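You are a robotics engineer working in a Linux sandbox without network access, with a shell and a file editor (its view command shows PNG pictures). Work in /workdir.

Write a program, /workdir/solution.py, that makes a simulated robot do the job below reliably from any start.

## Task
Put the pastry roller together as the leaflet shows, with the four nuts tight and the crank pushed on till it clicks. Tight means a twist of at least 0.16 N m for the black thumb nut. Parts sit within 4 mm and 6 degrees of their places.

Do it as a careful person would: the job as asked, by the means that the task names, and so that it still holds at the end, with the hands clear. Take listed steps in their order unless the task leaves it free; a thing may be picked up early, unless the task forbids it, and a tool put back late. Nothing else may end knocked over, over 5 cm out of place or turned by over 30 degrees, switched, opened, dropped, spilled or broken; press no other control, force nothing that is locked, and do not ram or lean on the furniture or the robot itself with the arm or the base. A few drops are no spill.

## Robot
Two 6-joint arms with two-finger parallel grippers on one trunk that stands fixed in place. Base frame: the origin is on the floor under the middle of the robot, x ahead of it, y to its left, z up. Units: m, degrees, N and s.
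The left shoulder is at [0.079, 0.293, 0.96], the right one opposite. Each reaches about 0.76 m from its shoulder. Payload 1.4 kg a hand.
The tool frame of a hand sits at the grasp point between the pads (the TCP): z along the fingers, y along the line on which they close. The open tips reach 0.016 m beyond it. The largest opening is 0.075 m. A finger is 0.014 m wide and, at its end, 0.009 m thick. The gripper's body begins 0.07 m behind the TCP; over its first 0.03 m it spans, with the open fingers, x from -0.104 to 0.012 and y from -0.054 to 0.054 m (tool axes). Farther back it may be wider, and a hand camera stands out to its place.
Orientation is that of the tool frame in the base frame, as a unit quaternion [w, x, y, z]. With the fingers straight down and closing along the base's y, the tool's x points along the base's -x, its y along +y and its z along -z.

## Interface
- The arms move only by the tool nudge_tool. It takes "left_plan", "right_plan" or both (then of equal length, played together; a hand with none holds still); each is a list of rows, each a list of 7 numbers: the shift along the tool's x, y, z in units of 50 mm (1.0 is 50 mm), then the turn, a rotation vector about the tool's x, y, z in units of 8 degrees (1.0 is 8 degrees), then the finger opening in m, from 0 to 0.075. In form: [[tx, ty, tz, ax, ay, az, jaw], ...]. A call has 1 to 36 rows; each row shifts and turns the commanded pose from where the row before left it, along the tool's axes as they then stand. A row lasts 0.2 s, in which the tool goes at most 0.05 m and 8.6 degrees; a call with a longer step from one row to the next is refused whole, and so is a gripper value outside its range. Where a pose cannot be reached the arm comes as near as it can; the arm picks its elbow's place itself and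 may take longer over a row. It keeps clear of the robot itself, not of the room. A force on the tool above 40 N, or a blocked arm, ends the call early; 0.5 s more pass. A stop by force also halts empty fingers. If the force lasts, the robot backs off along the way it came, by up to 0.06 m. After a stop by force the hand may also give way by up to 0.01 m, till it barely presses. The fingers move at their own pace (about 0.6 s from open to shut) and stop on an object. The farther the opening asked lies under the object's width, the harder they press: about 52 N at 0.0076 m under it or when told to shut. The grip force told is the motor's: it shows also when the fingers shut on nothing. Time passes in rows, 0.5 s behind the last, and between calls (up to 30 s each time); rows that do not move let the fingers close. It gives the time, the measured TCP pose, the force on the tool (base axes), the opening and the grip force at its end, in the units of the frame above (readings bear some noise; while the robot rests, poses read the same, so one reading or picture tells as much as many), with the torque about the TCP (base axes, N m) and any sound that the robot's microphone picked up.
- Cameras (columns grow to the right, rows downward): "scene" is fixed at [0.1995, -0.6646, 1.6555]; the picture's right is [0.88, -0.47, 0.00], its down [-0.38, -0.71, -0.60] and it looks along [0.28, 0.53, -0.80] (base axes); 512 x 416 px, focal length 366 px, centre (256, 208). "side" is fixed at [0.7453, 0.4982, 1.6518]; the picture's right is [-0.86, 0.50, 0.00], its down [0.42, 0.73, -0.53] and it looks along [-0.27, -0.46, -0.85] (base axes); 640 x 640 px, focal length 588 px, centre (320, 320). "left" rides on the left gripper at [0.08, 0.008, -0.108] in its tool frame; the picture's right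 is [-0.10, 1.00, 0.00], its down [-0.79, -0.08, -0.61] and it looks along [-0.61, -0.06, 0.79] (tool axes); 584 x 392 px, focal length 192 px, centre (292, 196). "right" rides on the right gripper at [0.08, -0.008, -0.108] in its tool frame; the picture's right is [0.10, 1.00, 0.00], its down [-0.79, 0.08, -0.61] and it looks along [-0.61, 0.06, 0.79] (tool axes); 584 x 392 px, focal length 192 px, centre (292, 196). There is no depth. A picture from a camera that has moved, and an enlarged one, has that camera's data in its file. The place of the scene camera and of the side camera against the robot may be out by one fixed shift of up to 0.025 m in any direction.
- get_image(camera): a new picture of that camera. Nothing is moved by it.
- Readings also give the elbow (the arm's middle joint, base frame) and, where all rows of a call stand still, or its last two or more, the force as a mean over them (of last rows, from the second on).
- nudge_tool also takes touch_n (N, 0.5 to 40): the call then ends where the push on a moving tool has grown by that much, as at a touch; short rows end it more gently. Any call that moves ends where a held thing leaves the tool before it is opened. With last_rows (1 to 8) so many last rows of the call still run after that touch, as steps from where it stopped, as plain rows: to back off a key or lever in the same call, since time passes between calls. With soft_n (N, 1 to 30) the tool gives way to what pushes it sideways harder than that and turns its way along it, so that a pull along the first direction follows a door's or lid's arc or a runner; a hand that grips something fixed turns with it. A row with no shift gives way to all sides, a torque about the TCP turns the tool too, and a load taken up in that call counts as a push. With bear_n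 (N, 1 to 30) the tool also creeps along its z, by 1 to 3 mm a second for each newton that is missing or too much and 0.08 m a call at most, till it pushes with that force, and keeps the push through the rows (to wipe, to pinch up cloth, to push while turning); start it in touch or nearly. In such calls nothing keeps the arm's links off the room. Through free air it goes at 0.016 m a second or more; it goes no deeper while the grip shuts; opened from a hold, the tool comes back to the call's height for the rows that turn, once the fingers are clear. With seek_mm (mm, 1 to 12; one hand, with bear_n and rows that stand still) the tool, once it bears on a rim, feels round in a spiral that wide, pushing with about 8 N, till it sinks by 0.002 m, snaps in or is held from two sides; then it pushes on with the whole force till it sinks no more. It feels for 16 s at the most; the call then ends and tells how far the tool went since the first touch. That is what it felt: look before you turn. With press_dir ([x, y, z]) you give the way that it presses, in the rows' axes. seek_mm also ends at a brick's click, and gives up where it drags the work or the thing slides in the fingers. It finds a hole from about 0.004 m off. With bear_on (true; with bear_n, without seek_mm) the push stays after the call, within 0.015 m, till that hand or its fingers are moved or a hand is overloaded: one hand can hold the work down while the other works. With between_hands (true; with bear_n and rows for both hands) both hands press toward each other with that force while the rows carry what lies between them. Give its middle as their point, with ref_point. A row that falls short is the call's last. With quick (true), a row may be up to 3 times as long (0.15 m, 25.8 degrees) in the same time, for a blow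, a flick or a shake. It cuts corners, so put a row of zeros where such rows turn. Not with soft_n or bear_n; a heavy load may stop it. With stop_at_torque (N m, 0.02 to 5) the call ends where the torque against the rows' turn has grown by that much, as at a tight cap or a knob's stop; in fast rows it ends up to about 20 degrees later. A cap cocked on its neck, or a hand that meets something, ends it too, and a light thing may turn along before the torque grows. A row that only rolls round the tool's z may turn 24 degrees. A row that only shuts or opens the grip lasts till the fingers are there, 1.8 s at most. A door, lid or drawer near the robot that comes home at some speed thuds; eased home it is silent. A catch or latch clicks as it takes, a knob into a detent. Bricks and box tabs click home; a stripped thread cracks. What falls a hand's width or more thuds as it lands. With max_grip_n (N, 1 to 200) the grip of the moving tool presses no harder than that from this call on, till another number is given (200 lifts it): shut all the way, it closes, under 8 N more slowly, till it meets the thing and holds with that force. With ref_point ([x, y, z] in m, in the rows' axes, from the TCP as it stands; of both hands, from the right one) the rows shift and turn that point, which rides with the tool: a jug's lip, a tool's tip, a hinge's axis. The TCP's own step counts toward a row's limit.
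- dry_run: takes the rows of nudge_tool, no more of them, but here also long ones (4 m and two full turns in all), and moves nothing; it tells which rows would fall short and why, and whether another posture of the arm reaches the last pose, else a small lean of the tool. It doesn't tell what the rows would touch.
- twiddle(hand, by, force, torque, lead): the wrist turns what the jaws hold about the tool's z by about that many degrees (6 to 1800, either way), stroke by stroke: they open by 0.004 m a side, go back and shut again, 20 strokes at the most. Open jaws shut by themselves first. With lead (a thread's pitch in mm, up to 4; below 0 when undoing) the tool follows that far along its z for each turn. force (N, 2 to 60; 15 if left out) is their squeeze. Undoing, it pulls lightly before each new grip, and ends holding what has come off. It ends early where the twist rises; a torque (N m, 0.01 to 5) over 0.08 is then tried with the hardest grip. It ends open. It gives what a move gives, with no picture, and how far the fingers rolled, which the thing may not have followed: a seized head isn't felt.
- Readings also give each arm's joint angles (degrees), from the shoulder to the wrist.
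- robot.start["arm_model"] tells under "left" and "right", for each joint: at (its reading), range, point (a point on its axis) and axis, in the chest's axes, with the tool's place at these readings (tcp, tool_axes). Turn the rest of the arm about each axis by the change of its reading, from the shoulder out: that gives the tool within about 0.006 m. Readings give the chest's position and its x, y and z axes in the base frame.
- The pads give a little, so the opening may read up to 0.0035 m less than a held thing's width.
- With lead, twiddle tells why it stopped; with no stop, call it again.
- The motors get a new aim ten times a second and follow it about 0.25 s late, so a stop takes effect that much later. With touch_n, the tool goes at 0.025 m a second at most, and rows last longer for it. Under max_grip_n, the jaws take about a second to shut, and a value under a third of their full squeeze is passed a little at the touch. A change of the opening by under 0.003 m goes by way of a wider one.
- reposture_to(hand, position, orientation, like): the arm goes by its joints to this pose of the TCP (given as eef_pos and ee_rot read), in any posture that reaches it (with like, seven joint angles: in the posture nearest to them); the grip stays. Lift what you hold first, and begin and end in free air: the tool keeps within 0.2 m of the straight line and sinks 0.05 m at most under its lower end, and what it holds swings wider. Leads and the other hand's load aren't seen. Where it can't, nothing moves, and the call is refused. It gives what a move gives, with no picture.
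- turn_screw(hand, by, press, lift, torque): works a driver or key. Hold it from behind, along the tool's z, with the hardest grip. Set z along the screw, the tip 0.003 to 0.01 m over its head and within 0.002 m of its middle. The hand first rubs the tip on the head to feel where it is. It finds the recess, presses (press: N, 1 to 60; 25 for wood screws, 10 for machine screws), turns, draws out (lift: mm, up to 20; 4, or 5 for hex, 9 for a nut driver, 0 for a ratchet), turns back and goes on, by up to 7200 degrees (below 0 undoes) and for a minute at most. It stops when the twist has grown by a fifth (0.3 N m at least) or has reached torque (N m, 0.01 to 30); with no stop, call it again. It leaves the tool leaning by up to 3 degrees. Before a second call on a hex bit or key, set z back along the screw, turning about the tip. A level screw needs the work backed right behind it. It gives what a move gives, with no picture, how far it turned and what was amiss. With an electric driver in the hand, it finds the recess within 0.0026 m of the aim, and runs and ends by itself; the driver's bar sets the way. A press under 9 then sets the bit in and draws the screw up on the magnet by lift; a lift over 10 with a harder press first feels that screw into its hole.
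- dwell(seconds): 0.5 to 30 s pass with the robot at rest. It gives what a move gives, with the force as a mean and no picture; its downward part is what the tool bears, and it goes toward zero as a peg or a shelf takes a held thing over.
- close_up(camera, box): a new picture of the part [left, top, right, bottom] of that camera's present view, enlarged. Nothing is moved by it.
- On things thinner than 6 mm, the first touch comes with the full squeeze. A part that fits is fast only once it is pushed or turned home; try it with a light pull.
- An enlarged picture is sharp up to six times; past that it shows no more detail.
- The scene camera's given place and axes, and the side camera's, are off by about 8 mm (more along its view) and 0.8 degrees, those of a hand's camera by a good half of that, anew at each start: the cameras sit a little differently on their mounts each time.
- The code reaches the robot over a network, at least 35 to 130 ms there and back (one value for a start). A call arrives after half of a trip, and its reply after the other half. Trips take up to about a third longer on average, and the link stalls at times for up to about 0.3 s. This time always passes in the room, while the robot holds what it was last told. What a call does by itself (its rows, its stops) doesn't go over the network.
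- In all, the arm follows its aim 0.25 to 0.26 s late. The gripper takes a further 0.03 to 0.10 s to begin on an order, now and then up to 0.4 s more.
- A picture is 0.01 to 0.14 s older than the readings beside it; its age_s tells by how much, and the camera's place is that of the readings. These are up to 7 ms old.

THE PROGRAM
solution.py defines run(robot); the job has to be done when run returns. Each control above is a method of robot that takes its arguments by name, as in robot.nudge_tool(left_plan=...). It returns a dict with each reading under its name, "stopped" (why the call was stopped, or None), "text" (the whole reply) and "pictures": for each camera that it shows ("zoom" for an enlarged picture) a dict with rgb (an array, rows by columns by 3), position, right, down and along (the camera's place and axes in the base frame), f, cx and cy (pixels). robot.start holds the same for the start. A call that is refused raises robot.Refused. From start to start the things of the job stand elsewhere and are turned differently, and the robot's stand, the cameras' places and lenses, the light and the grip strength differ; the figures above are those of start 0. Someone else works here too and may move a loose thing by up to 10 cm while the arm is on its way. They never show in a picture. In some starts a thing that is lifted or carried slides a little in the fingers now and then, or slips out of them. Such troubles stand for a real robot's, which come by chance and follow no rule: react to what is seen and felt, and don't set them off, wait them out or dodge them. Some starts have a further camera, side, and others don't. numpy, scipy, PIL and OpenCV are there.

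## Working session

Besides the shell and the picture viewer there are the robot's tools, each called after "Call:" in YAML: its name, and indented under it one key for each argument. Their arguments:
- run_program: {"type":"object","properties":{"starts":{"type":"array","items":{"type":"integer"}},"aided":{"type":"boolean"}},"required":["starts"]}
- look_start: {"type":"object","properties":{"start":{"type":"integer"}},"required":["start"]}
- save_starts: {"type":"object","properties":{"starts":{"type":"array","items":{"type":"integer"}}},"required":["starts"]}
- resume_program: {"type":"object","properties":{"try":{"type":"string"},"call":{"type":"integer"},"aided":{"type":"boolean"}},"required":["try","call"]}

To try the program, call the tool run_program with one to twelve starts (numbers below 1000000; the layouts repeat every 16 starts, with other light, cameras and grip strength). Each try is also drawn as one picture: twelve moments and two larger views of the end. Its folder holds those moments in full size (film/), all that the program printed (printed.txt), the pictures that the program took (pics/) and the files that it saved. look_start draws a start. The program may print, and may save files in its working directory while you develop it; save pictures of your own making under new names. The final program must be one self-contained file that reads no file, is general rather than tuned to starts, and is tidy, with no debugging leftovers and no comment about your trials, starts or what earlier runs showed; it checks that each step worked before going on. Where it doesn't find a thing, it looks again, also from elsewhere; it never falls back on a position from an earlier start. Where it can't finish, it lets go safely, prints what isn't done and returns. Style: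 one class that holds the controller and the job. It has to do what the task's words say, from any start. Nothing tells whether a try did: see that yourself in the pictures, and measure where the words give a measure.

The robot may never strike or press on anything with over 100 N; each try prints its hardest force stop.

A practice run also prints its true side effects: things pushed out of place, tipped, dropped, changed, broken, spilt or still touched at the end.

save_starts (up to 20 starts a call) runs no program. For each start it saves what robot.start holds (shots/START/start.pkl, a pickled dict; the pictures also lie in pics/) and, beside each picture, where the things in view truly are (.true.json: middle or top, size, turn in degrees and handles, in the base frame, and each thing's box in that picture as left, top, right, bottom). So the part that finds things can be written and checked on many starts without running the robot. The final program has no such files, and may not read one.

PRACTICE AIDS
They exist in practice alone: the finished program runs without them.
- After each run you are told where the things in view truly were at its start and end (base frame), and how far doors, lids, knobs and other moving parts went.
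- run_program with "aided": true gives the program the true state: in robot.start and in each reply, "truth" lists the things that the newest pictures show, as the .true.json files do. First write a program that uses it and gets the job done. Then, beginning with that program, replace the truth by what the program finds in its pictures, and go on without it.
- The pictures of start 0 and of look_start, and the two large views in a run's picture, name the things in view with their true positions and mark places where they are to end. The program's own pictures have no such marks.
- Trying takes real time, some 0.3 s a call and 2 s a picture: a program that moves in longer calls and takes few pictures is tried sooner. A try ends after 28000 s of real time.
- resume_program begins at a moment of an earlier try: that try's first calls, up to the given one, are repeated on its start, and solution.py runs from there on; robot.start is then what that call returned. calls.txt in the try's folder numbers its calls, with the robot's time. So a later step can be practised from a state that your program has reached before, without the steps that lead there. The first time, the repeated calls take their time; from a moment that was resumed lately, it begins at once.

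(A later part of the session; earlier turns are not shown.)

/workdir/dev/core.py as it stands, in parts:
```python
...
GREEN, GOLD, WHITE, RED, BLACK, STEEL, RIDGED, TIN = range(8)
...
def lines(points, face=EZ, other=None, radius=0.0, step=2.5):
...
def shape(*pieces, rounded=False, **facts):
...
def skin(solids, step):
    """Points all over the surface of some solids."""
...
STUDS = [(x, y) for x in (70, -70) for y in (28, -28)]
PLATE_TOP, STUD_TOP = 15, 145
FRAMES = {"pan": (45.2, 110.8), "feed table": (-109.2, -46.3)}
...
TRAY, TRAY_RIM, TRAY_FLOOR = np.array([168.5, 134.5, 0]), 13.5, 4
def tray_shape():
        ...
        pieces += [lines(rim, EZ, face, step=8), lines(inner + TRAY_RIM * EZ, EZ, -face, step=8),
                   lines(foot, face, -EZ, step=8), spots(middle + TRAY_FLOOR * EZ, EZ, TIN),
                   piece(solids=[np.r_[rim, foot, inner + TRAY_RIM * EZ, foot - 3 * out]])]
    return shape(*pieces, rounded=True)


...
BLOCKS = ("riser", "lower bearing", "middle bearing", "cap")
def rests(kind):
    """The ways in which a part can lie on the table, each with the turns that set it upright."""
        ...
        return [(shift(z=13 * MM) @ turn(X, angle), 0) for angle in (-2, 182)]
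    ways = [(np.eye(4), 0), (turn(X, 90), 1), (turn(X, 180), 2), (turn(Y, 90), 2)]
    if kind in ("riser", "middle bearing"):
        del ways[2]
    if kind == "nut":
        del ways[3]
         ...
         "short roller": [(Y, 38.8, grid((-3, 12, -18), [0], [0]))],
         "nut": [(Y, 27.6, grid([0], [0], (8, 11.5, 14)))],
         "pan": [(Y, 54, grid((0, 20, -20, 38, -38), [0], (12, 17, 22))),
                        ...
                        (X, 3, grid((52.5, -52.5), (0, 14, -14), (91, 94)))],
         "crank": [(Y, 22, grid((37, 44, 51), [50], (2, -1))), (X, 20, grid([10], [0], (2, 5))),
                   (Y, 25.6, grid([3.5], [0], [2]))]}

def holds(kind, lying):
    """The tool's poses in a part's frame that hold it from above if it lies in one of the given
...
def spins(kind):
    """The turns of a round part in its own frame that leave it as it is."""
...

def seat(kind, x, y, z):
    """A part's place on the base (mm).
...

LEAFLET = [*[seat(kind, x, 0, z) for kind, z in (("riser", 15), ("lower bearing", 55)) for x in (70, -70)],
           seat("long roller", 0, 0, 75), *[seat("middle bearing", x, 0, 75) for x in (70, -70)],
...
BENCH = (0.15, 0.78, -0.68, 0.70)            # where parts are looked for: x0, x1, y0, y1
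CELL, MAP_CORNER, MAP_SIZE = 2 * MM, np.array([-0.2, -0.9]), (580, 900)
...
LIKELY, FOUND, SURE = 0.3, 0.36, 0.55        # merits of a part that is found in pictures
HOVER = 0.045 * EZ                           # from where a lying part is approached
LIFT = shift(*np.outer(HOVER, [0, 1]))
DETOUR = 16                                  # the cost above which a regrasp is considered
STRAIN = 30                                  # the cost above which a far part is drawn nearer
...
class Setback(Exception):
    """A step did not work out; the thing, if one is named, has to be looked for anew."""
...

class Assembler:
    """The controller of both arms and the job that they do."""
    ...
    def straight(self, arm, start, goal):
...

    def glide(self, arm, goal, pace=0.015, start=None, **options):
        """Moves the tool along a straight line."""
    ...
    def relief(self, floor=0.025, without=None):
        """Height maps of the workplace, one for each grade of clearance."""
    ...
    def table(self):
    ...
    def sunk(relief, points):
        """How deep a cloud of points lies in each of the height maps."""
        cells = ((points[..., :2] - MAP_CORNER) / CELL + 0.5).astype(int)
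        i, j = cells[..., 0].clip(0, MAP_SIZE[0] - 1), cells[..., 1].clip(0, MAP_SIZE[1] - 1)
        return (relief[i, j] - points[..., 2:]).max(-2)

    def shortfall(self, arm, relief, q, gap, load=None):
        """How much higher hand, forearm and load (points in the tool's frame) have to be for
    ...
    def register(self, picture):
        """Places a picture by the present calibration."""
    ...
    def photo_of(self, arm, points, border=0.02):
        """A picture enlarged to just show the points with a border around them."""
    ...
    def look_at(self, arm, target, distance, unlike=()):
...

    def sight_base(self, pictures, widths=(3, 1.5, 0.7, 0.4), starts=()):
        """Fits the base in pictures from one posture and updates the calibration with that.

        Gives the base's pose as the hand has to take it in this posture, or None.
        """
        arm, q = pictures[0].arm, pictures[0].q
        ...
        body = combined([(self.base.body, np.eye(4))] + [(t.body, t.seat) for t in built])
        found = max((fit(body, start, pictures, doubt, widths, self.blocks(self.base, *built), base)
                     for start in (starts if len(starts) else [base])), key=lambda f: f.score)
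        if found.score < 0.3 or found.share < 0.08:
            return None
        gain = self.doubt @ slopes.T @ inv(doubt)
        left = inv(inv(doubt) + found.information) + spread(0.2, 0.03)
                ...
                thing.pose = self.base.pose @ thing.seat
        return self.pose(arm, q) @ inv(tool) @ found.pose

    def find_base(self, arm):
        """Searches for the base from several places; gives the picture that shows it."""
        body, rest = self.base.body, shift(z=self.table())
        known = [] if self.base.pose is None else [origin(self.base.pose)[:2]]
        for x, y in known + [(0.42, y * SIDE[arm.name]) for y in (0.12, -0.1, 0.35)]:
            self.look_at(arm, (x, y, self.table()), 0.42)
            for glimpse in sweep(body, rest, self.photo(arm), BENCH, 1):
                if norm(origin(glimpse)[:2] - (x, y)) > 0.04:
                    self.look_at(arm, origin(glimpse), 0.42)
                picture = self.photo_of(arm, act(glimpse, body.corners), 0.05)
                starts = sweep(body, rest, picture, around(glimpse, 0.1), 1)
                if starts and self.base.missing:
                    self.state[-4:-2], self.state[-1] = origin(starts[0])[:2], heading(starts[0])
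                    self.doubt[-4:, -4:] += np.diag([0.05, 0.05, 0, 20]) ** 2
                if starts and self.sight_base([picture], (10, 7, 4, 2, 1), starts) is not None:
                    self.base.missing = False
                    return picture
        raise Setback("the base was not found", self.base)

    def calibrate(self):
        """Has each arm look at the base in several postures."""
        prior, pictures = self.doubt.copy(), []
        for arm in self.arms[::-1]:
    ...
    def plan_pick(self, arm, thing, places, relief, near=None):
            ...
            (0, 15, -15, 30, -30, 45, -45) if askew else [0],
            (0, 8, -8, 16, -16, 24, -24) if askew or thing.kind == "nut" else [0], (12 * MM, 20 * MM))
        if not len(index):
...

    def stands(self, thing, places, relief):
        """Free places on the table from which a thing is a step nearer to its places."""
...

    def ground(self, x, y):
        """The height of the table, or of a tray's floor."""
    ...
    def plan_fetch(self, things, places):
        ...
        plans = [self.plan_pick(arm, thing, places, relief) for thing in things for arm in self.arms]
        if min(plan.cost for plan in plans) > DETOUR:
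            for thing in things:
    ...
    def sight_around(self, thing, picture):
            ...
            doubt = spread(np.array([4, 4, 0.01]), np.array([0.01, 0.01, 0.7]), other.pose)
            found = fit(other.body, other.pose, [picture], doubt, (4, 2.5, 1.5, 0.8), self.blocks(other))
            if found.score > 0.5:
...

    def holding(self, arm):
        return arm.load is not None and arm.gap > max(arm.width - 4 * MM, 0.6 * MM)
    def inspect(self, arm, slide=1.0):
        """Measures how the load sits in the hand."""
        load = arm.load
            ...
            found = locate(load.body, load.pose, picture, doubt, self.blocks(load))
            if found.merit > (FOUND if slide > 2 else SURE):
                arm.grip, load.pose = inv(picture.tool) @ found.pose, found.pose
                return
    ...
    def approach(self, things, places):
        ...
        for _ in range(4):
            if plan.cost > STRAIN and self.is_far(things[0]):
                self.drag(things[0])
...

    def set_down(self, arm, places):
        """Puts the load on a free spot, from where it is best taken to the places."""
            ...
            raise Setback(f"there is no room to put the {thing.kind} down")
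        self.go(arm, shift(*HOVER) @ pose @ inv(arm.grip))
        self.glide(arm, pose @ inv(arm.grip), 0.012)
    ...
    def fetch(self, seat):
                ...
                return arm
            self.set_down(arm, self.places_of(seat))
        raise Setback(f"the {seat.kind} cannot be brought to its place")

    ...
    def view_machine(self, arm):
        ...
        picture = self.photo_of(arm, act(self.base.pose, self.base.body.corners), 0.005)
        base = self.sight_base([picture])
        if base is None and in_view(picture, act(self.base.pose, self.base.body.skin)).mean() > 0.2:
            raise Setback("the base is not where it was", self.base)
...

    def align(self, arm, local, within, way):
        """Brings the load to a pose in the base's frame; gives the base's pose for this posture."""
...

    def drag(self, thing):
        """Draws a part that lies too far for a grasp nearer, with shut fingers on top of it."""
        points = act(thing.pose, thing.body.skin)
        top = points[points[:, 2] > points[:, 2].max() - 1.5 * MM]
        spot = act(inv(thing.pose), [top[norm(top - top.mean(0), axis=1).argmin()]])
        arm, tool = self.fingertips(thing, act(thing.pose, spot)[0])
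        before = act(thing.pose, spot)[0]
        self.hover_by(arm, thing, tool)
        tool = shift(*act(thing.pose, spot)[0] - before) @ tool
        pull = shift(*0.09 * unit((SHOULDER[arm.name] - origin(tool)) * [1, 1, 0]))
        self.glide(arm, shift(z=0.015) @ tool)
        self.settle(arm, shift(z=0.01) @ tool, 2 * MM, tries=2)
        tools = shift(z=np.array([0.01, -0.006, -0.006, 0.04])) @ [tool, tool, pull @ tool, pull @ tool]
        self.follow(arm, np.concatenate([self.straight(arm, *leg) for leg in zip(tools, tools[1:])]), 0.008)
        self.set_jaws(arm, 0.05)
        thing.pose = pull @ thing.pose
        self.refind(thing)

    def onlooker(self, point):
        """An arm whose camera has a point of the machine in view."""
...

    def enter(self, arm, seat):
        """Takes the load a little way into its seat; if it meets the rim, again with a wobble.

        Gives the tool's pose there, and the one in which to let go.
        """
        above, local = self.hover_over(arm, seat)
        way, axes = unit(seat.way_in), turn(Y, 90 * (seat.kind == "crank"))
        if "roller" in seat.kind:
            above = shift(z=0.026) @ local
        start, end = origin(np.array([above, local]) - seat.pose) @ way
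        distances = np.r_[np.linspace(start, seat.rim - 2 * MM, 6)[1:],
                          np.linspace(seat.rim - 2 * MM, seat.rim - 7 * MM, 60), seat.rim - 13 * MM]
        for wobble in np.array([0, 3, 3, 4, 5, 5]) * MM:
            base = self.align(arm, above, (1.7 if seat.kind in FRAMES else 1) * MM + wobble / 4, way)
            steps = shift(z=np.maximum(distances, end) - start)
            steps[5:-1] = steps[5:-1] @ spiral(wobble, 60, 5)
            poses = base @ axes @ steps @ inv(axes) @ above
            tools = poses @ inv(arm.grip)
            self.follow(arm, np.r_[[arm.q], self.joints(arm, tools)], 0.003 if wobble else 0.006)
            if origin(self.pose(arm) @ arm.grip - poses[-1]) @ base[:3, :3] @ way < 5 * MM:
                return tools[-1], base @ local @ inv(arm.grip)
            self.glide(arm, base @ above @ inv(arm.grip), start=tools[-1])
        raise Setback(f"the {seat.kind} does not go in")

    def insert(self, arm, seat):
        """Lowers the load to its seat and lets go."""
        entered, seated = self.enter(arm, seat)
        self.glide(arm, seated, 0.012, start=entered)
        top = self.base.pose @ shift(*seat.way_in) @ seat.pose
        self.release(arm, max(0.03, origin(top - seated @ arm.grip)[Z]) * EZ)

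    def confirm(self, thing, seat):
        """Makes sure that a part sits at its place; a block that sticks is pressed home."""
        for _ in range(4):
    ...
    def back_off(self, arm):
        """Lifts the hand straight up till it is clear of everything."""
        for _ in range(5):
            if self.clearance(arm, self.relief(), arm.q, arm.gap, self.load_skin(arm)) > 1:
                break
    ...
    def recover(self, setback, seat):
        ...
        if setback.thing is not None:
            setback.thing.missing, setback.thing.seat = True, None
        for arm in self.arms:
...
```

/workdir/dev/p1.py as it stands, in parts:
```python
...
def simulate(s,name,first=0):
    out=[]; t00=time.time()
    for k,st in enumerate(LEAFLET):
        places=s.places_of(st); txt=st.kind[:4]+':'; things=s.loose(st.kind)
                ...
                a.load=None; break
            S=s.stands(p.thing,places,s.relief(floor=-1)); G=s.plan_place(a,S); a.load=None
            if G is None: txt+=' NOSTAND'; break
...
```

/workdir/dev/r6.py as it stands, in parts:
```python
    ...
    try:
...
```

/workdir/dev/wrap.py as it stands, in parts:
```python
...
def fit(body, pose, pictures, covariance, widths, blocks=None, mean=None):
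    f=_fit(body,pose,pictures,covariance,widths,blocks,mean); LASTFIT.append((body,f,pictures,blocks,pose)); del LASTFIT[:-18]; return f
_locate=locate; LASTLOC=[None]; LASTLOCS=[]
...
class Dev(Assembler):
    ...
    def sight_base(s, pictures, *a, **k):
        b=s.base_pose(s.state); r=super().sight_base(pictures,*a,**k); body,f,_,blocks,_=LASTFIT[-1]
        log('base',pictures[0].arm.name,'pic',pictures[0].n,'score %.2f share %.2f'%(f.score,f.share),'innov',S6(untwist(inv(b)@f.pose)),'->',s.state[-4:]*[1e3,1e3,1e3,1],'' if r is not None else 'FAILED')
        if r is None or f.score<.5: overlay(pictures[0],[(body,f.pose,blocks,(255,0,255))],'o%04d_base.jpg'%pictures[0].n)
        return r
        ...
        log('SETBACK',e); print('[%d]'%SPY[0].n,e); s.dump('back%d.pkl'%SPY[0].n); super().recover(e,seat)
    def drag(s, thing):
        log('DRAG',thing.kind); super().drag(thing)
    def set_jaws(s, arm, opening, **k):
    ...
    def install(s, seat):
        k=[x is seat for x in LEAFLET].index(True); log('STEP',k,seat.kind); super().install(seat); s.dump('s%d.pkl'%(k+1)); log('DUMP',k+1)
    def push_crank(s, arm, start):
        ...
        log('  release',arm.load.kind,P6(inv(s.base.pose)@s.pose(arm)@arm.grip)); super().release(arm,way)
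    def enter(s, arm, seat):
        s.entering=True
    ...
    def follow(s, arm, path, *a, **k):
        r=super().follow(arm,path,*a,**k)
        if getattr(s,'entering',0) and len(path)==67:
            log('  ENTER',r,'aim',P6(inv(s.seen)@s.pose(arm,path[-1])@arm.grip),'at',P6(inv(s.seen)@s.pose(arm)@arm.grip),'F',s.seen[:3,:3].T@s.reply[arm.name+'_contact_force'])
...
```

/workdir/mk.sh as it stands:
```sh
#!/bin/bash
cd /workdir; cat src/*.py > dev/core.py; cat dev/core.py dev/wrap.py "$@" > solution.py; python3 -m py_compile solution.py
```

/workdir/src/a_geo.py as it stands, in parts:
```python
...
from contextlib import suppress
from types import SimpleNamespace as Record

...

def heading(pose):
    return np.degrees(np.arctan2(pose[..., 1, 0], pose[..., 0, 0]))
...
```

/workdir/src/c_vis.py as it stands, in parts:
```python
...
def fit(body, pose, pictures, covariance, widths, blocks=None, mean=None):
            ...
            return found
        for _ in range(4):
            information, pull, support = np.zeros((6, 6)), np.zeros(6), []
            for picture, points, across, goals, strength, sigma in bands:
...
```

```bash
cd /workdir && for r in runs/03[0-9]* runs/04[01]*; do if grep -q "PICK crank" $r/log.txt 2>/dev/null; then echo "== $r $(grep -m1 'thing base' $r/log.txt | sed -E 's/  +/ /g' | cut -c1-60)"; awk '/PICK crank/{p=1} p' $r/log.txt | grep -E "PICK crank|ENTER|PUSH|SEATED|SETBACK" | sed -E 's/  +/ /g; s/\[ /[/g' | cut -c1-130 | tail -n 14; fi; done
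```

```text
== runs/032_start19 [62 111] thing base [ 345.5 -159.9 740.9 -93.2 0. ] 0.00 0.0
[750 1548] PICK crank right cost 8.8 skew 0 gap 42 tool [491.8 -544.5 765.9 90.8 168.9] grip [42.8 50. 10.9]
== runs/034_start28 
[9 531] PICK crank right cost 5.5 skew 0 gap 42 tool [451.7 -440. 766.9 91.7 168.6] grip [42.8 50. 10.9]
== runs/036_start28 
[9 531] PICK crank right cost 5.6 skew 0 gap 42 tool [452.1 -440.3 767.4 91.7 168.7] grip [42.8 50. 10.9]
[79 601] SETBACK the crank does not go in
[87 614] PICK crank right cost 4.9 skew 0 gap 42 tool [479.7 -83.2 761.2 -133.7 170. ] grip [42.8 50. 10.9]
[91 619] SETBACK the fingers did not close on the crank
[100 637] PICK crank right cost 5.3 skew 0 gap 42 tool [479.6 -82.8 760.8 -133.9 169.6] grip [42.8 50. 10.9]
[117 657] PUSH True 18 mm F [5.54 -0.44 -1.1 ]
[123 672] SEATED crank [2.3 -0.6 0.5 -113.9 -0.2 0.5] merits [0.47 0.45 0.44 0.46 0.64 0.61 0.5 0.44 0.42 0.43 0.43 0.43]
== runs/037_start28 
[9 530] PICK crank right cost 5.7 skew 0 gap 42 tool [451.1 -440.6 766.8 91.6 168.7] grip [42.8 50. 10.9]
[26 551] ENTER True aim [88. 0. 75. -0. 0.] at [99.3 -0.1 74.4 0.6 2.2] F [3.6 -0.34 -1.3 ]
[52 572] ENTER True aim [88. 0. 75. -0. 0.] at [88.3 -1. 75. -0.2 0.1] F [1.4 -1.19 -0.1 ]
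[55 576] PUSH True 18 mm F [4.68 -0.78 -1.6 ]
[61 590] SEATED crank [2. 0.3 0.9 -105. 0.1 0.9] merits [0.51 0.49 0.48 0.46 0.61 0.62 0.56 0.44 0.44 0.46 0.48 0.47]
== runs/038_start32 [61 114] thing base [ 415.9 -152. 742. 172.6 0. ] 0.00 0.00
[882 1794] PICK crank right cost 14.8 skew 0 gap 40 tool [553.6 -512.5 770. -169.5 153.3] grip [10. -4.5 12.8]
[896 1816] PICK crank right cost 15.3 skew 0 gap 42 tool [554.5 -458.8 764.7 44.7 173. ] grip [45.2 50. 10.9]
[916 1843] ENTER False aim [87. -0. 75. 0. 45.] at [116.5 2.1 78.6 -0.3 46.8] F [0.76 -0.41 0.5 ]
[924 1854] ENTER True aim [87. -0. 75. 0. 45.] at [89. 1.9 72.8 -0.5 44.7] F [1.15 1.35 -0.7 ]
[925 1855] PUSH True 6 mm F [2.85 0.55 -1.3 ]
[930 1866] SEATED crank [1.4 0.3 -1.1 -96.4 1. 0.6] merits [0.26 0.29 0.29 0.36 0.36 0.55 0.55 0.36 0.36 0.34 0.31 0.32]
== runs/038_start47 [62 116] thing base [ 394.2 -236.3 738.5 175.1 0. ] 0.00 0.0
[1061 2014] PICK crank right cost 16.9 skew 0 gap 40 tool [501.2 -457.3 772.6 134.4 176.6] grip [10. -1.2 13.9]
[1074 2029] PICK crank right cost 16.7 skew 0 gap 40 tool [498.9 -457.8 772.8 134.9 175.8] grip [10. -1.2 13.9]
[1088 2046] PICK crank right cost 17.2 skew 0 gap 40 tool [499.2 -458.6 771.8 135. 176.8] grip [10. -1.2 13.9]
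[1102 2062] PICK crank right cost 16.8 skew 0 gap 40 tool [501.2 -457.2 773. 134.3 176.4] grip [10. -1.2 13.9]
[1113 2075] SETBACK the crank cannot be brought to its place
[1116 2080] PICK crank right cost 16.9 skew 0 gap 40 tool [502.9 -454.8 772.9 134.2 176.5] grip [10. -1.2 13.9]
[1130 2097] PICK crank right cost 16.7 skew 0 gap 40 tool [500.7 -456.7 772.9 135.2 176.4] grip [10. -1.2 13.9]
[1144 2115] PICK crank right cost 16.9 skew 0 gap 40 tool [502. -455.4 772.8 134.7 176.5] grip [10. -1.2 13.9]
[1158 2132] PICK crank right cost 16.8 skew 0 gap 40 tool [502.2 -457.5 772.8 133.9 176.1] grip [10. -1.2 13.9]
[1169 2145] SETBACK the crank cannot be brought to its place
[1172 2150] PICK crank right cost 17.0 skew 0 gap 40 tool [499.8 -457.7 772.6 134.6 177.1] grip [10. -1.2 13.9]
[1185 2166] PICK crank right cost 16.9 skew 0 gap 40 tool [500.2 -456.3 773. 134.7 176.8] grip [10. -1.2 13.9]
[1199 2183] PICK crank right cost 16.8 skew 0 gap 40 tool [499.1 -456.4 772.6 135.5 176.3] grip [10. -1.2 13.9]
[1212 2200] PICK crank right cost 16.8 skew 0 gap 40 tool [500.3 -455.9 772.9 135.1 176.6] grip [10. -1.2 13.9]
```

```bash
cd /workdir && dev/L 043_start63 161 258 "base|search" | cut -c1-140; python3 mont.py /tmp/m.png 2 1 runs/043_start63/o0165_sight.jpg runs/043_start63/o0222_sight.jpg
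```

```text
[161 268] SEATED lower bearing [-0.1 -0.2 -0.1 -0.3 -0.2 0.3] merits [0.86 0.79 0.59 0.41 0.27 0.29]
[161 268] DUMP 3
[161 268] STEP 3 lower bearing
[161 268] DRAG lower bearing
[162 276] shut 0.0
[165 288] sight lower bearing pic 165 merit 0.77 score 0.77 share 1.00 moved [1.6 0.5 1.4 -0.6 -0.8 1.1] 
[168 291] settle 2 [0.2 1.2 -4. 0.4 0.2 -0.1] -> [0.5 -0.4 0.3 -0.1 0.1 0.2]
[176 308] REFIND lower bearing [610.6 102. 740.2 176.9 1.2] -> [691.1 76.7 737.3 176. 2.2] 
[176 308] SETBACK no grasp for the lower bearing is within reach
[176 308] STEP 3 lower bearing
[176 308] DRAG lower bearing
[177 319] shut 0.0
[179 321] sight lower bearing pic 179 merit 0.76 score 0.77 share 1.00 moved [-0.9 1.1 2.6 -1.3 -0.6 1. ] 
[182 324] settle 2 [-0.4 0.6 -2.6 -0.5 -0.3 -0. ] -> [0.9 1. 0.7 -0. 0.1 0.2]
[190 341] REFIND lower bearing [607.2 106.1 740. 177.1 1.7] -> [691. 78. 735.4 176.6 1.3] 
[190 341] SETBACK no grasp for the lower bearing is within reach
[190 341] STEP 3 lower bearing
[190 341] DRAG lower bearing
[191 352] shut 0.0
[193 354] sight lower bearing pic 193 merit 0.77 score 0.77 share 1.00 moved [-0.6 0.8 4.3 -1.2 0.1 0.9] 
[195 357] settle 1 [-0.3 -4.4 -5.3 0.2 0.2 -0.2] -> [0.1 0.7 1.4 -0.1 -0.1 0.1]
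[203 374] REFIND lower bearing [606.7 107.5 739.7 177.5 1.7] -> [690.5 78.4 736. 176.9 1.2] 
[203 374] SETBACK no grasp for the lower bearing is within reach
[203 374] STEP 3 lower bearing
[203 374] DRAG lower bearing
[204 385] shut 0.0
[206 387] sight lower bearing pic 206 merit 0.77 score 0.77 share 1.00 moved [-0.1 1.9 3.4 -1. 0.1 0.7] 
[207 388] glide True off [2.3 0.1 4.4 0.7 0.1 -0. ] F [1.2, -0.2, 1.3]
[208 389] settle 1 [-0.1 -7.8 -5.7 0.7 0.1 -0. ] -> [0.2 1.4 0.1 -0. -0.3 -0.2]
[216 406] REFIND lower bearing [605.8 107. 739.4 177.7 1.5] -> [689.7 78.6 735.8 176.9 1.9] 
[219 419] sight lower bearing pic 219 merit 0.73 score 0.73 share 1.00 moved [-1.1 3.4 5.1 0.3 -0.8 -0.3] 
[219 419] DRAG lower bearing
[220 429] shut 0.1
[222 430] sight lower bearing pic 222 merit 0.75 score 0.75 share 1.00 moved [0.1 0.1 -0.2 -0.1 0.2 0. ] 
[225 433] settle 2 [-7. 2.2 -4.5 -0.6 -0.4 0. ] -> [0.2 1.5 -2.6 -0. 0.5 -0.1]
[233 449] REFIND lower bearing [605.4 104.8 740.7 176.6 1.4] -> [633.5 100.6 736.6 21.9 2. ] 
[236 462] sight lower bearing pic 236 merit 0.79 score 0.79 share 1.00 moved [-1. -2.7 2.3 -0.6 1.2 -0.6] 
[236 462] sight cap pic 236 merit 0.91 score 0.91 share 0.17 moved [-6.4 -1.8 5.1 -0.7 0.2 0.7] FAILED
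[236 462] PICK lower bearing left cost 23.4 skew 45 gap 71 tool [628.2 99.8 761.5 155.8 142.3] grip [0. 5.5 22.6]
[237 466] settle 1 [-9.2 1.9 -15.6 -0.8 0.4 0.1] -> [0.6 0.4 0.2 -0.6 0.3 0. ]
[239 468] settle 1 [-2.8 1.6 -0.5 0. -0.3 0.2] -> [0.8 -0.7 0.8 0.1 -0.1 0.1]
[240 470] shut 21.8
[241 471] glide True off [-13.2 4. -21.6 0.2 3.5 -0.1] F [-1.2, 0.5, -3.3]
[242 471] inspect lower bearing pic 242 merit 0.81 score 0.85 share 1.00 gap 21.8 moved [-3.3 -0.1 4.1 -0.8 1.3 -0.8] 
[244 477] release lower bearing [4.8 -298. 5.3 -115.2 0.3]
[246 479] glide True off [2.7 -2.6 5.8 -0.1 -1.3 0.2] F [0.4, 0.7, -0.9]
[247 479] sight lower bearing pic 247 merit 0.85 score 0.85 share 1.00 moved [-0.7 1. -6.1 0.2 -0.2 -0.3] 
[252 495] sight lower bearing pic 252 merit 0.76 score 0.81 share 1.00 moved [3.2 0.7 3.2 0.7 -0.2 -0.1] 
[252 495] sight nut pic 252 merit 0.00 score 0.00 share 0.00 moved [-0. 0. 2.9 0. 0. -0. ] FAILED
[252 495] PICK lower bearing right cost 4.8 skew 0 gap 42 tool [415.1 62.6 769.1 -30.3 179. ] grip [-0. -0. 24.5]
[253 497] settle 1 [0.9 0. -13.1 0.3 0.7 -0.2] -> [0.1 1.4 2.1 -0.1 0. 0. ]
[254 498] settle 0 [0.5 -0.9 -0.8 -0. 0. 0. ] -> [0.5 -0.9 -0.8 -0. 0. 0. ]
[255 499] shut 21.4
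[256 501] glide True off [-2.8 -2.9 -10.9 -1.5 -0.4 -0.1] F [-0.6, -0.7, -4.0]
[257 501] inspect lower bearing pic 257 merit 0.82 score 0.83 share 0.94 gap 21.4 moved [0.1 -0.1 -1. 0.2 -0.1 0.2] 
```

View /tmp/m.png

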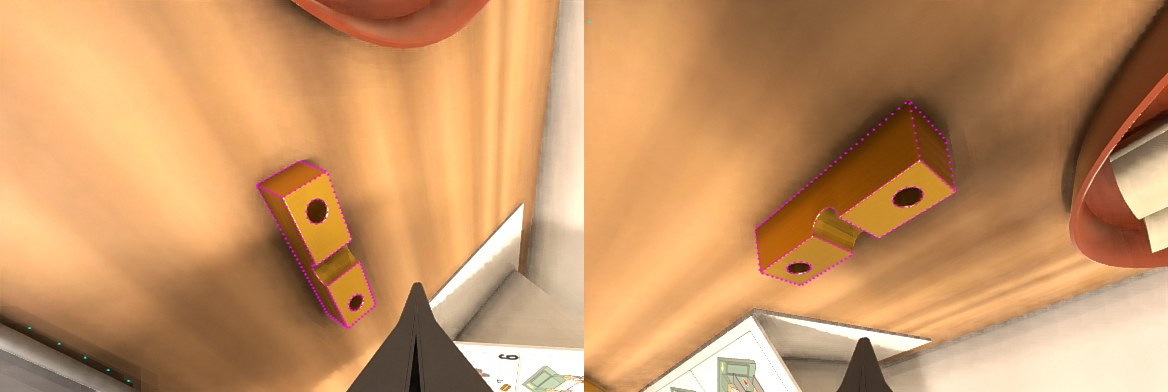

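```bash
cd /workdir && cp -r src src_bak2 && cat dev/ed.py && cat > /tmp/e1.py <<'E'
import sys; sys.path.insert(0,'/workdir/dev')
from ed import *
G,B,D,P,A,J='a_geo','b_shape','d_ctl','e_plan','f_act','i_job'
import re
def F(n): return n
E
python3 /tmp/e1.py; ls runs/*/things.pkl | tr '\n' ' '
```

```text
def sub(f,a,b,n=1):
    f='/workdir/'+f; s=open(f).read(); assert s.count(a)>=1,(f,a); assert n==0 or s.count(a)==1,('many',f,a); open(f,'w').write(s.replace(a,b))
def span(f,a,b,new):
    f='/workdir/'+f; s=open(f).read(); i=s.index(a); j=s.index(b,i+1) if b else len(s); open(f,'w').write(s[:i]+new+s[j:])
runs/009_start17/things.pkl runs/009_start18/things.pkl runs/009_start19/things.pkl runs/009_start20/things.pkl runs/009_start21/things.pkl runs/009_start22/things.pkl runs/009_start23/things.pkl runs/009_start25/things.pkl runs/009_start28/things.pkl runs/009_start29/things.pkl runs/009_start30/things.pkl runs/009_start31/things.pkl 
```

```bash
cd /workdir && cat > /tmp/e1.py <<'E'
import sys; sys.path.insert(0,'/workdir/dev')
from ed import *
G,B,D,P,A,N,C,J=['src/'+n+'.py' for n in 'a_geo b_shape d_ctl e_plan f_act g_nut h_crank i_job'.split()]
sub(G,'''def heading(pose):''','''def scatter(radius, spacing):
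    """Points that cover a disc evenly, from its middle outward; the middle comes twice."""
    k = np.r_[0, np.arange((2 * radius / spacing) ** 2)]
    return spacing / 2 * np.sqrt(k)[:, None] * turn(Z, 137.5 * k)[:, :2, 0]


def heading(pose):''')
sub(B,'''                   lines(foot, face, -EZ, step=8), spots(middle + TRAY_FLOOR * EZ, EZ, TIN),
''','''                   lines(foot, face, -EZ, step=8),
                   spots(np.linspace(*rim - 1.5 * out, 2 + int(norm(rim[1] - rim[0]) / 15)), EZ, TIN),
''')
span(B,'''    ways = [(np.eye(4), 0), (turn(X, 90), 1)''','''    if kind in ("riser",''','''    ways = [(np.eye(4), 0), (turn(X, 90), 1), (turn(X, 180), 2), (turn(Y, 90), 2)]
    if kind in FRAMES:
        ways.insert(1, (ways.pop()[0], 1))
''')
sub(B,'grid([0], [0], (8, 11.5, 14)))]','grid([0], [0], (8, 11.5, 14, 17, 19.5)))]')
sub(B,'''"crank": [(Y, 22, grid((37, 44, 51), [50], (2, -1))), (X, 20, grid([10], [0], (2, 5))),
                   (Y, 25.6, grid([3.5], [0], [2]))]}''','''"crank": [(X, 51, grid([39.5], (50, 53), (0, 3))), (X, 20, grid([10], [0], (2, 5))),
                   (Y, 25.6, grid([3.5], [0], [2]))]}''')
span(B,'def seat(kind','LEAFLET = ','''def twins(kind):
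    """All the turns of a part in its own frame that leave it as it is."""
    return turn(Z, [0, 180]) if kind in (*BLOCKS, *FRAMES) else spins(kind)


def seat(kind, x, y, z):
    """A part's place on the base (mm).

    It has all the part's poses there, its way in, the distance at which the part meets a rim if
    it is off, its play at that rim, how far it may sink by itself, and the poses in which it may
    be found after that.
    """
    poses, way_in, rim, play, drop = twins(kind), (STUD_TOP + 8 - z) * EZ, STUD_TOP - z, 2.4, 0
    if kind in BLOCKS:
        drop = min(32, 134 - z)
    elif kind in FRAMES:
        way_in, rim, drop = 20 * EZ, 7, 45
    elif "roller" in kind:
        way_in, rim = way_in + 10 * EZ, 19
    landings = shift(z=np.arange(0, (8 if kind == "nut" else drop) + 3, 6) * MM)
    if kind == "crank":
        poses, way_in, rim, play = turn(X, np.arange(0, 360, 7.5)), 26 * EX, 13, 1.4
        landings = poses[::2]
    pose = shift(x * MM, y * MM, z * MM)
    return Record(kind=kind, pose=pose, poses=pose @ poses, way_in=way_in * MM, rim=rim * MM,
                  play=play * MM, drop=drop * MM, landings=pose @ landings)


''')
span(B,'LEAFLET = ',None,'''NUTS = [seat("nut", x, y, 135) for x, y in STUDS]
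# The first nut of each cap is tried again once the second one is tight.
LEAFLET = [*[seat("riser", x, 0, 15) for x in (70, -70)],
           *[seat("lower bearing", x, 0, 55) for x in (70, -70)], seat("long roller", 0, 0, 75),
           *[seat("middle bearing", x, 0, 75) for x in (70, -70)], seat("short roller", 0, 0, 115),
           *[seat("cap", x, 0, 115) for x in (70, -70)], *NUTS, *NUTS[::2],
           seat("pan", 0, 78, 15), seat("feed table", 0, -77.7, 15), seat("crank", 84, 0, 75)]

''')
# base
sub(D,'''        Gives the base's pose as the hand has to take it in this posture, or None.
''','''        Gives the fit, with the base's pose as the hand has to take it in this posture.
''')
sub(D,'''        if found.score < 0.3 or found.share < 0.08:
            return None
''','''        found.good = found.score > 0.3 and found.share > 0.03
        if not found.good:
            found.pose = base
            return found
''')
sub(D,'''        return self.pose(arm, q) @ inv(tool) @ found.pose
''','''        found.pose = self.pose(arm, q) @ inv(tool) @ found.pose
        return found
''')
span(D,'    def find_base(','    def calibrate(self)','''    def find_base(self, arm):
        """Searches for the base from several places; gives the picture that shows it."""
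        body, rest = self.base.body, shift(z=self.table())
        known = [] if self.base.pose is None else [self.base.pose]
        for place in known + [shift(0.42, y * SIDE[arm.name]) @ rest for y in (0.12, -0.1, 0.35)]:
            self.look_at(arm, origin(place), 0.42)
            for glimpse in known + sweep(body, rest, self.photo(arm), BENCH, 1):
                if norm(origin(glimpse - place)) > 0.04:
                    self.look_at(arm, origin(glimpse), 0.42)
                picture = self.photo_of(arm, act(glimpse, body.corners), 0.05)
                for start in sweep(body, rest, picture, around(glimpse, 0.1), 2):
                    state, doubt = self.state.copy(), self.doubt.copy()
                    if self.base.missing:
                        self.state[-4:-2], self.state[-1] = origin(start)[:2], heading(start)
                        self.doubt[-4:, -4:] += np.diag([0.05, 0.05, 0, 20]) ** 2
                    if self.sight_base([picture], (10, 7, 4, 2, 1), [start], 0.38).good:
                        self.base.missing = False
                        return picture
                    self.state, self.doubt = state, doubt
        raise Setback("the base was not found", self.base)

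''')
sub(D,'widths=(3, 1.5, 0.7, 0.4), starts=()):','widths=(3, 1.5, 0.7, 0.4), start=None, least=0.3):')
sub(D,'''        found = max((fit(body, start, pictures, doubt, widths, self.blocks(self.base, *built), base)
                     for start in (starts if len(starts) else [base])), key=lambda f: f.score)
        found.good = found.score > 0.3 and''','''        found = fit(body, base if start is None else start, pictures, doubt, widths,
                    self.blocks(self.base, *built), base)
        found.good = found.score > least and''')
sub(D,'[start], 0.38)','start, 0.38)')
span(A,'''        base = self.sight_base([picture])
        if base is None''','    def align(','''        found = self.sight_base([picture])
        if not found.good and found.share > 0.2:
            found = self.sight_base([picture], (8, 5, 3, 1.5, 0.7, 0.4), least=0.38)
        if not found.good and found.share > 0.2:
            raise Setback("the base is not where it was", self.base)
        return self.register(picture), found.pose

''')
# planning
sub(P,'''            (0, 8, -8, 16, -16, 24, -24) if askew or thing.kind == "nut" else [0], (12 * MM, 20 * MM))''',
'''            [0] if "roller" in thing.kind else (0, 8, -8, 16, -16, 24, -24), (12 * MM, 20 * MM))''')
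span(P,'    def stands(','    def ground(','''    def stands(self, thing, places, relief, turns):
        """Free places on the table where a thing lies so many turns from upright, with the cost
        of going on from there to its places."""
        kind = thing.kind
        rest = next(way for way, count in [resting(thing), *rests(kind)] if count == turns)
        x, y, yaw = grid(np.arange(0.22, 0.6, 0.015), np.arange(-0.6, 0.6, 0.015),
                         np.arange(0, 360, 15) if kind != "nut" or turns else [0])
        poses = shift(x, y, self.ground(x, y)) @ turn(Z, yaw) @ rest
        i, j = map_cells(act(poses, thing.body.skin[::max(1, len(thing.body.skin) // 50)]))
        costs = np.where((self.level[i, j] & (relief[i, j, 2] < self.table())).all(1), 0, np.inf)
        costs += 2 * (relief[i, j, 3] > self.table()).any(1)
        for end in (thing.pose, places.poses[0]):
            costs += 2 * (norm(origin(poses - end)[:, :2], axis=1) / 0.3) ** 2
        chosen = np.argsort(costs - self.dice.gumbel(0, 2.5, len(costs)))[:200]
        poses, costs = poses[chosen], costs[chosen] + 6 * thing.regrasps
        places = self.stands(thing, places, relief, turns - 1) if turns else places
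        hold, onward = holds(kind, rest @ spins(kind)), []
        tools = poses[:, None, None] @ spins(kind)[::2, None] @ hold.poses
        tools = tools.reshape(len(poses), -1, 4, 4)
        for arm in self.arms:
            ahead = self.rate_places(arm, kind, places, hold, relief).costs
            onward.append(self.rate(arm, tools, np.resize(hold.widths, tools.shape[1]) + 0.02,
                                    self.table(), np.resize(ahead, tools.shape[1]), relief).costs)
        costs = costs + np.min(onward, 0)
        best = np.argsort(costs)[:len(costs) // (2 if len(spins(kind)) > 1 else 1)]
        return Record(poses=(poses[best, None] @ twins(kind)).reshape(-1, 4, 4), moves=LIFT,
                      costs=np.repeat(costs[best], len(twins(kind))), drop=8 * MM)

    def detours(self, thing, places, relief):
        """Yields stands where a thing lies a turn nearer to upright, then ones where it lies as
        it does now."""
        turns = resting(thing)[1]
        for count in range(max(0, turns - 1), turns + 1):
            yield self.stands(thing, places, relief, count)

''')
span(P,'''        if min(plan.cost for plan in plans) > DETOUR:''',None,'''        for thing in things if min(plan.cost for plan in plans) > DETOUR else ():
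            for stands in self.detours(thing, places, relief):
                plans += [self.plan_pick(arm, thing, stands, relief) for arm in self.arms]
                if min(plan.cost for plan in plans[-2:]) < np.inf:
                    break
        return min(plans, key=lambda plan: plan.cost)

    def plan_drag(self, thing):
        """The level shift that best takes a thing to open ground within easy reach."""
        angles, lengths = grid(np.arange(0, 360, 15), (0.03, 0.06, 0.09))
        pulls, points = turn(Z, angles)[:, :3, 0] * lengths[:, None], act(thing.pose, thing.body.skin)
        swept = points + np.linspace(0, 1, 16)[:, None, None, None] * pulls[:, None]
        heights, ends = self.relief(-1, thing)[map_cells(swept)], swept[-1].mean(1)
        blocked = (heights[..., 0] > swept[..., Z] + 4 * MM).mean(-1)
        reach = norm(ends[:, None, :2] - np.array([*SHOULDER.values()])[:, :2], axis=2).min(1)
        slender = np.ptp(points[:, Z]) / np.ptp(points @ unit(pulls).T, axis=0)
        costs = (200 * (blocked.max(0) - blocked[0]) + 8 * (heights[-1, ..., 3] > self.table()).mean(-1)
                 + ((reach - 0.4) / 0.08) ** 2 + 10 * ramp(slender, 1, 1.6)
                 + 50 * ((ends[:, X] < 0.23) | (np.abs(ends[:, Y]) > 0.6)))
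        return pulls[np.argmin(costs - self.dice.gumbel(0, 0.3, len(costs)))]
''')
sub(D,'''class Assembler:''','''def resting(thing):
    """The way in which a thing lies, and the turns that set it upright."""
    return max(rests(thing.kind), key=lambda way: abs(way[0][2, :3] @ thing.pose[2, :3] + 0.01))


def map_cells(points):
    """Where points lie in a map of the workplace."""
    cells = ((points[..., :2] - MAP_CORNER) / CELL + 0.5).astype(int)
    return cells[..., 0].clip(0, MAP_SIZE[0] - 1), cells[..., 1].clip(0, MAP_SIZE[1] - 1)


class Assembler:''')
span(D,'''        cells = ((points[..., :2] - MAP_CORNER) / CELL + 0.5).astype(int)
        i, j = cells''','    def shortfall(','''        return (relief[map_cells(points)] - points[..., 2:]).max(-2)

''')
# acting
span(A,'''            found = fit(other.body, other.pose, [picture], doubt, (4, 2.5''','    def holding(','''            found = locate(other.body, other.pose, picture, doubt, self.blocks(other))
            if found.merit > 0.45:
                other.pose = found.pose

''')
sub(A,'''            if found.merit > (FOUND if slide > 2 else SURE):
''','''            if found.share < 0.45 and slide < 1:
                return
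            if found.merit > (FOUND if slide > 2 else SURE):
''')
sub(A,'''        """Measures how the load sits in the hand."""''','''        """Measures how the load sits in the hand, unless the machine hides it."""''')
sub(A,'''            if plan.cost > STRAIN and self.is_far(things[0]):''','''            if np.isinf(plan.cost) or plan.cost > STRAIN and self.is_far(things[0]):''')
span(A,'    def set_down(','''        self.go(arm, shift(*HOVER) @ pose @''','''    def set_down(self, arm, places, planned=()):
        """Puts the load on a free spot, from where it is best taken to the places."""
        thing = arm.load
        thing.pose = self.pose(arm) @ arm.grip
        for stands in chain(planned, self.detours(thing, places, self.relief(floor=-1))):
            pose = self.plan_place(arm, stands)
            if pose is not None:
                break
        else:
            raise Setback(f"there is no room to put the {thing.kind} down")
''')
sub(G,'from types import','from itertools import chain\nfrom types import')
sub(A,'''        for _ in range(4):
            things = [thing for''','''        for _ in range(5):
            things = [thing for''')
sub(A,'''            self.set_down(arm, self.places_of(seat))
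        raise Setback(f"the {seat.kind} cannot''','''            self.set_down(arm, self.places_of(seat), [plan.places] * (plan.places.moves is LIFT))
        raise Setback(f"the {seat.kind} cannot''')
span(A,'    def drag(','    def onlooker(','''    def drag(self, thing):
        """Draws a part that cannot be grasped to a better place, with shut fingers on top of it."""
        points = act(thing.pose, thing.body.skin)
        top = points[points[:, 2] > points[:, 2].max() - 1.5 * MM]
        before = top[norm(top - top.mean(0), axis=1).argmin()]
        spot, pull = act(inv(thing.pose), [before]), shift(*self.plan_drag(thing))
        arm, tool = self.fingertips(thing, before, np.r_[[pull], LIFT])
        self.hover_by(arm, thing, tool)
        tool = shift(*act(thing.pose, spot)[0] - before) @ tool
        depth = 4 * MM + 0.03 * norm(origin(tool)[:2] - SHOULDER[arm.name][:2]) ** 2
        self.glide(arm, shift(z=0.015) @ tool)
        self.settle(arm, shift(z=0.01) @ tool, 2 * MM, tries=2)
        tools = shift(z=np.array([0.01, -depth, -depth, 0.04])) @ [tool, tool, pull @ tool, pull @ tool]
        self.follow(arm, self.legs(arm, tools), 0.008)
        self.set_jaws(arm, 0.05)
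        thing.pose = pull @ thing.pose
        self.refind(thing)

''')
sub(D,'''    def glide(self''','''    def legs(self, arm, poses):
        return np.concatenate([self.straight(arm, a, b) for a, b in zip(poses, poses[1:])])

    def glide(self''')
span(A,'    def enter(','    def insert(','''    def enter(self, arm, seat):
        """Takes the load a little way into its seat; if it meets the rim, it feels for the way in
        at spots ever farther around.

        Gives the tool's pose there, and the one in which to let go.
        """
        above, local = self.hover_over(arm, seat)
        way, axes = unit(seat.way_in), turn(Y, 90 * (seat.kind == "crank"))
        if "roller" in seat.kind:
            above = shift(z=0.026) @ local
        start, end = origin(np.array([above, local]) - seat.pose) @ way
        depths = np.maximum([start, seat.rim - 7 * MM, seat.rim - 12 * MM], end) - start
        spots, bias = scatter(4.5 * MM, seat.play), np.zeros(2)
        for group in np.split(spots, range(4, len(spots), 6)):
            base = self.align(arm, above, (1.7 if seat.kind in FRAMES else 1) * MM, way)
            frame, last = base @ axes, [self.pose(arm)]
            for spot in group:
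                poses = frame @ shift(*spot - bias, depths) @ inv(axes) @ above
                tools = poses @ inv(arm.grip)
                ran = self.follow(arm, self.legs(arm, [*last, *tools[:2]]), 0.006)
                error = origin(self.pose(arm) @ arm.grip - poses[1]) @ frame[:3, :3]
                last = [tools[1], tools[0]]
                if ran and error[Z] < 4.5 * MM:
                    ran, last[0] = self.glide(arm, tools[2], 0.006, tools[1]), tools[2]
                    if origin(self.pose(arm) @ arm.grip - poses[2]) @ frame[:3, Z] < 5.5 * MM:
                        return tools[2], base @ local @ inv(arm.grip)
                if not (ran and self.holding(arm)):
                    break
                bias += 0.6 * (error[:2].clip(-4 * MM, 4 * MM) - bias)
            self.glide(arm, base @ above @ inv(arm.grip), start=last[0] if ran else None)
        raise Setback(f"the {seat.kind} does not go in")

''')
sub(J,'setback.thing.missing, setback.thing.seat = True, None','setback.thing.missing, setback.thing.seat, setback.thing.home = True, None, False')
# wrapper
W='dev/wrap.py'
sub(W,"'' if r is not None else 'FAILED')\n        if r is None or f.score<.5","'' if r.good else 'FAILED')\n        if not r.good or f.score<.45")
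sub(W,"b=s.base_pose(s.state); r=super().sight_base(pictures,*a,**k); body,f,_,blocks,_=LASTFIT[-1]","b=s.base_pose(s.state); r=super().sight_base(pictures,*a,**k); body,f,_,blocks,_=LASTFIT[-1]")
sub(W,"LASTFIT.append((body,f,pictures","LASTFIT.append((body,Record(**vars(f)),pictures")
sub(W,"if getattr(s,'entering',0) and len(path)==67:","if getattr(s,'entering',0) and a[:1]==(0.006,):")
sub(W,"k=[x is seat for x in LEAFLET].index(True);","k=[x is seat for x in LEAFLET].index(True); k=k+100*any(t.home and t.seat is seat.pose for t in s.things);")
sub(W,"log('DRAG',thing.kind);","log('DRAG',thing.kind,P6(thing.pose));")
E
python3 /tmp/e1.py && ./mk.sh dev/r6.py && sed -i 's/S=s.stands(p.thing,places,s.relief(floor=-1)); G=s.plan_place(a,S); a.load=None/G=s.plan_place(a,p.places); a.load=None/; s/    for k,st in enumerate(LEAFLET):/    for k,st in enumerate(LEAFLET[:14]+LEAFLET[16:]):/' dev/p1.py && cat > dev/p6.py <<'E'
from p1 import *
def anyrun(run):
    if glob.glob(f'runs/{run}/things.pkl'): return surveyed(run)
    return load(run,'s0.pkl')
RUNS={0:'038_start32',1:'043_start33',2:'043_start34',3:'009_start19',4:'038_start36',5:'009_start21',6:'009_start22',7:'009_start23',8:'038_start40',9:'043_start41',10:None,11:None,12:'043_start44',13:'043_start45',14:'009_start30',15:'043_start63'}
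if __name__=='__main__':
    for k in sys.argv[2:]: simulate(anyrun(RUNS[int(k)]),k,int(sys.argv[1]))
E
ls runs/*/s0.pkl | tr '\n' ' '; ls runs | grep -E "start(26|27|10|11|42|43)$"
```

```text
runs/015_start19/s0.pkl runs/015_start28/s0.pkl runs/023_start19/s0.pkl runs/023_start28/s0.pkl runs/032_start19/s0.pkl runs/032_start22/s0.pkl runs/032_start28/s0.pkl runs/032_start29/s0.pkl runs/038_start32/s0.pkl runs/038_start36/s0.pkl runs/038_start40/s0.pkl runs/038_start47/s0.pkl runs/042_start33/s0.pkl runs/042_start34/s0.pkl runs/042_start41/s0.pkl runs/042_start44/s0.pkl runs/042_start45/s0.pkl runs/043_start33/s0.pkl runs/043_start34/s0.pkl runs/043_start41/s0.pkl runs/043_start44/s0.pkl runs/043_start45/s0.pkl runs/043_start63/s0.pkl 008_start26
008_start27
```

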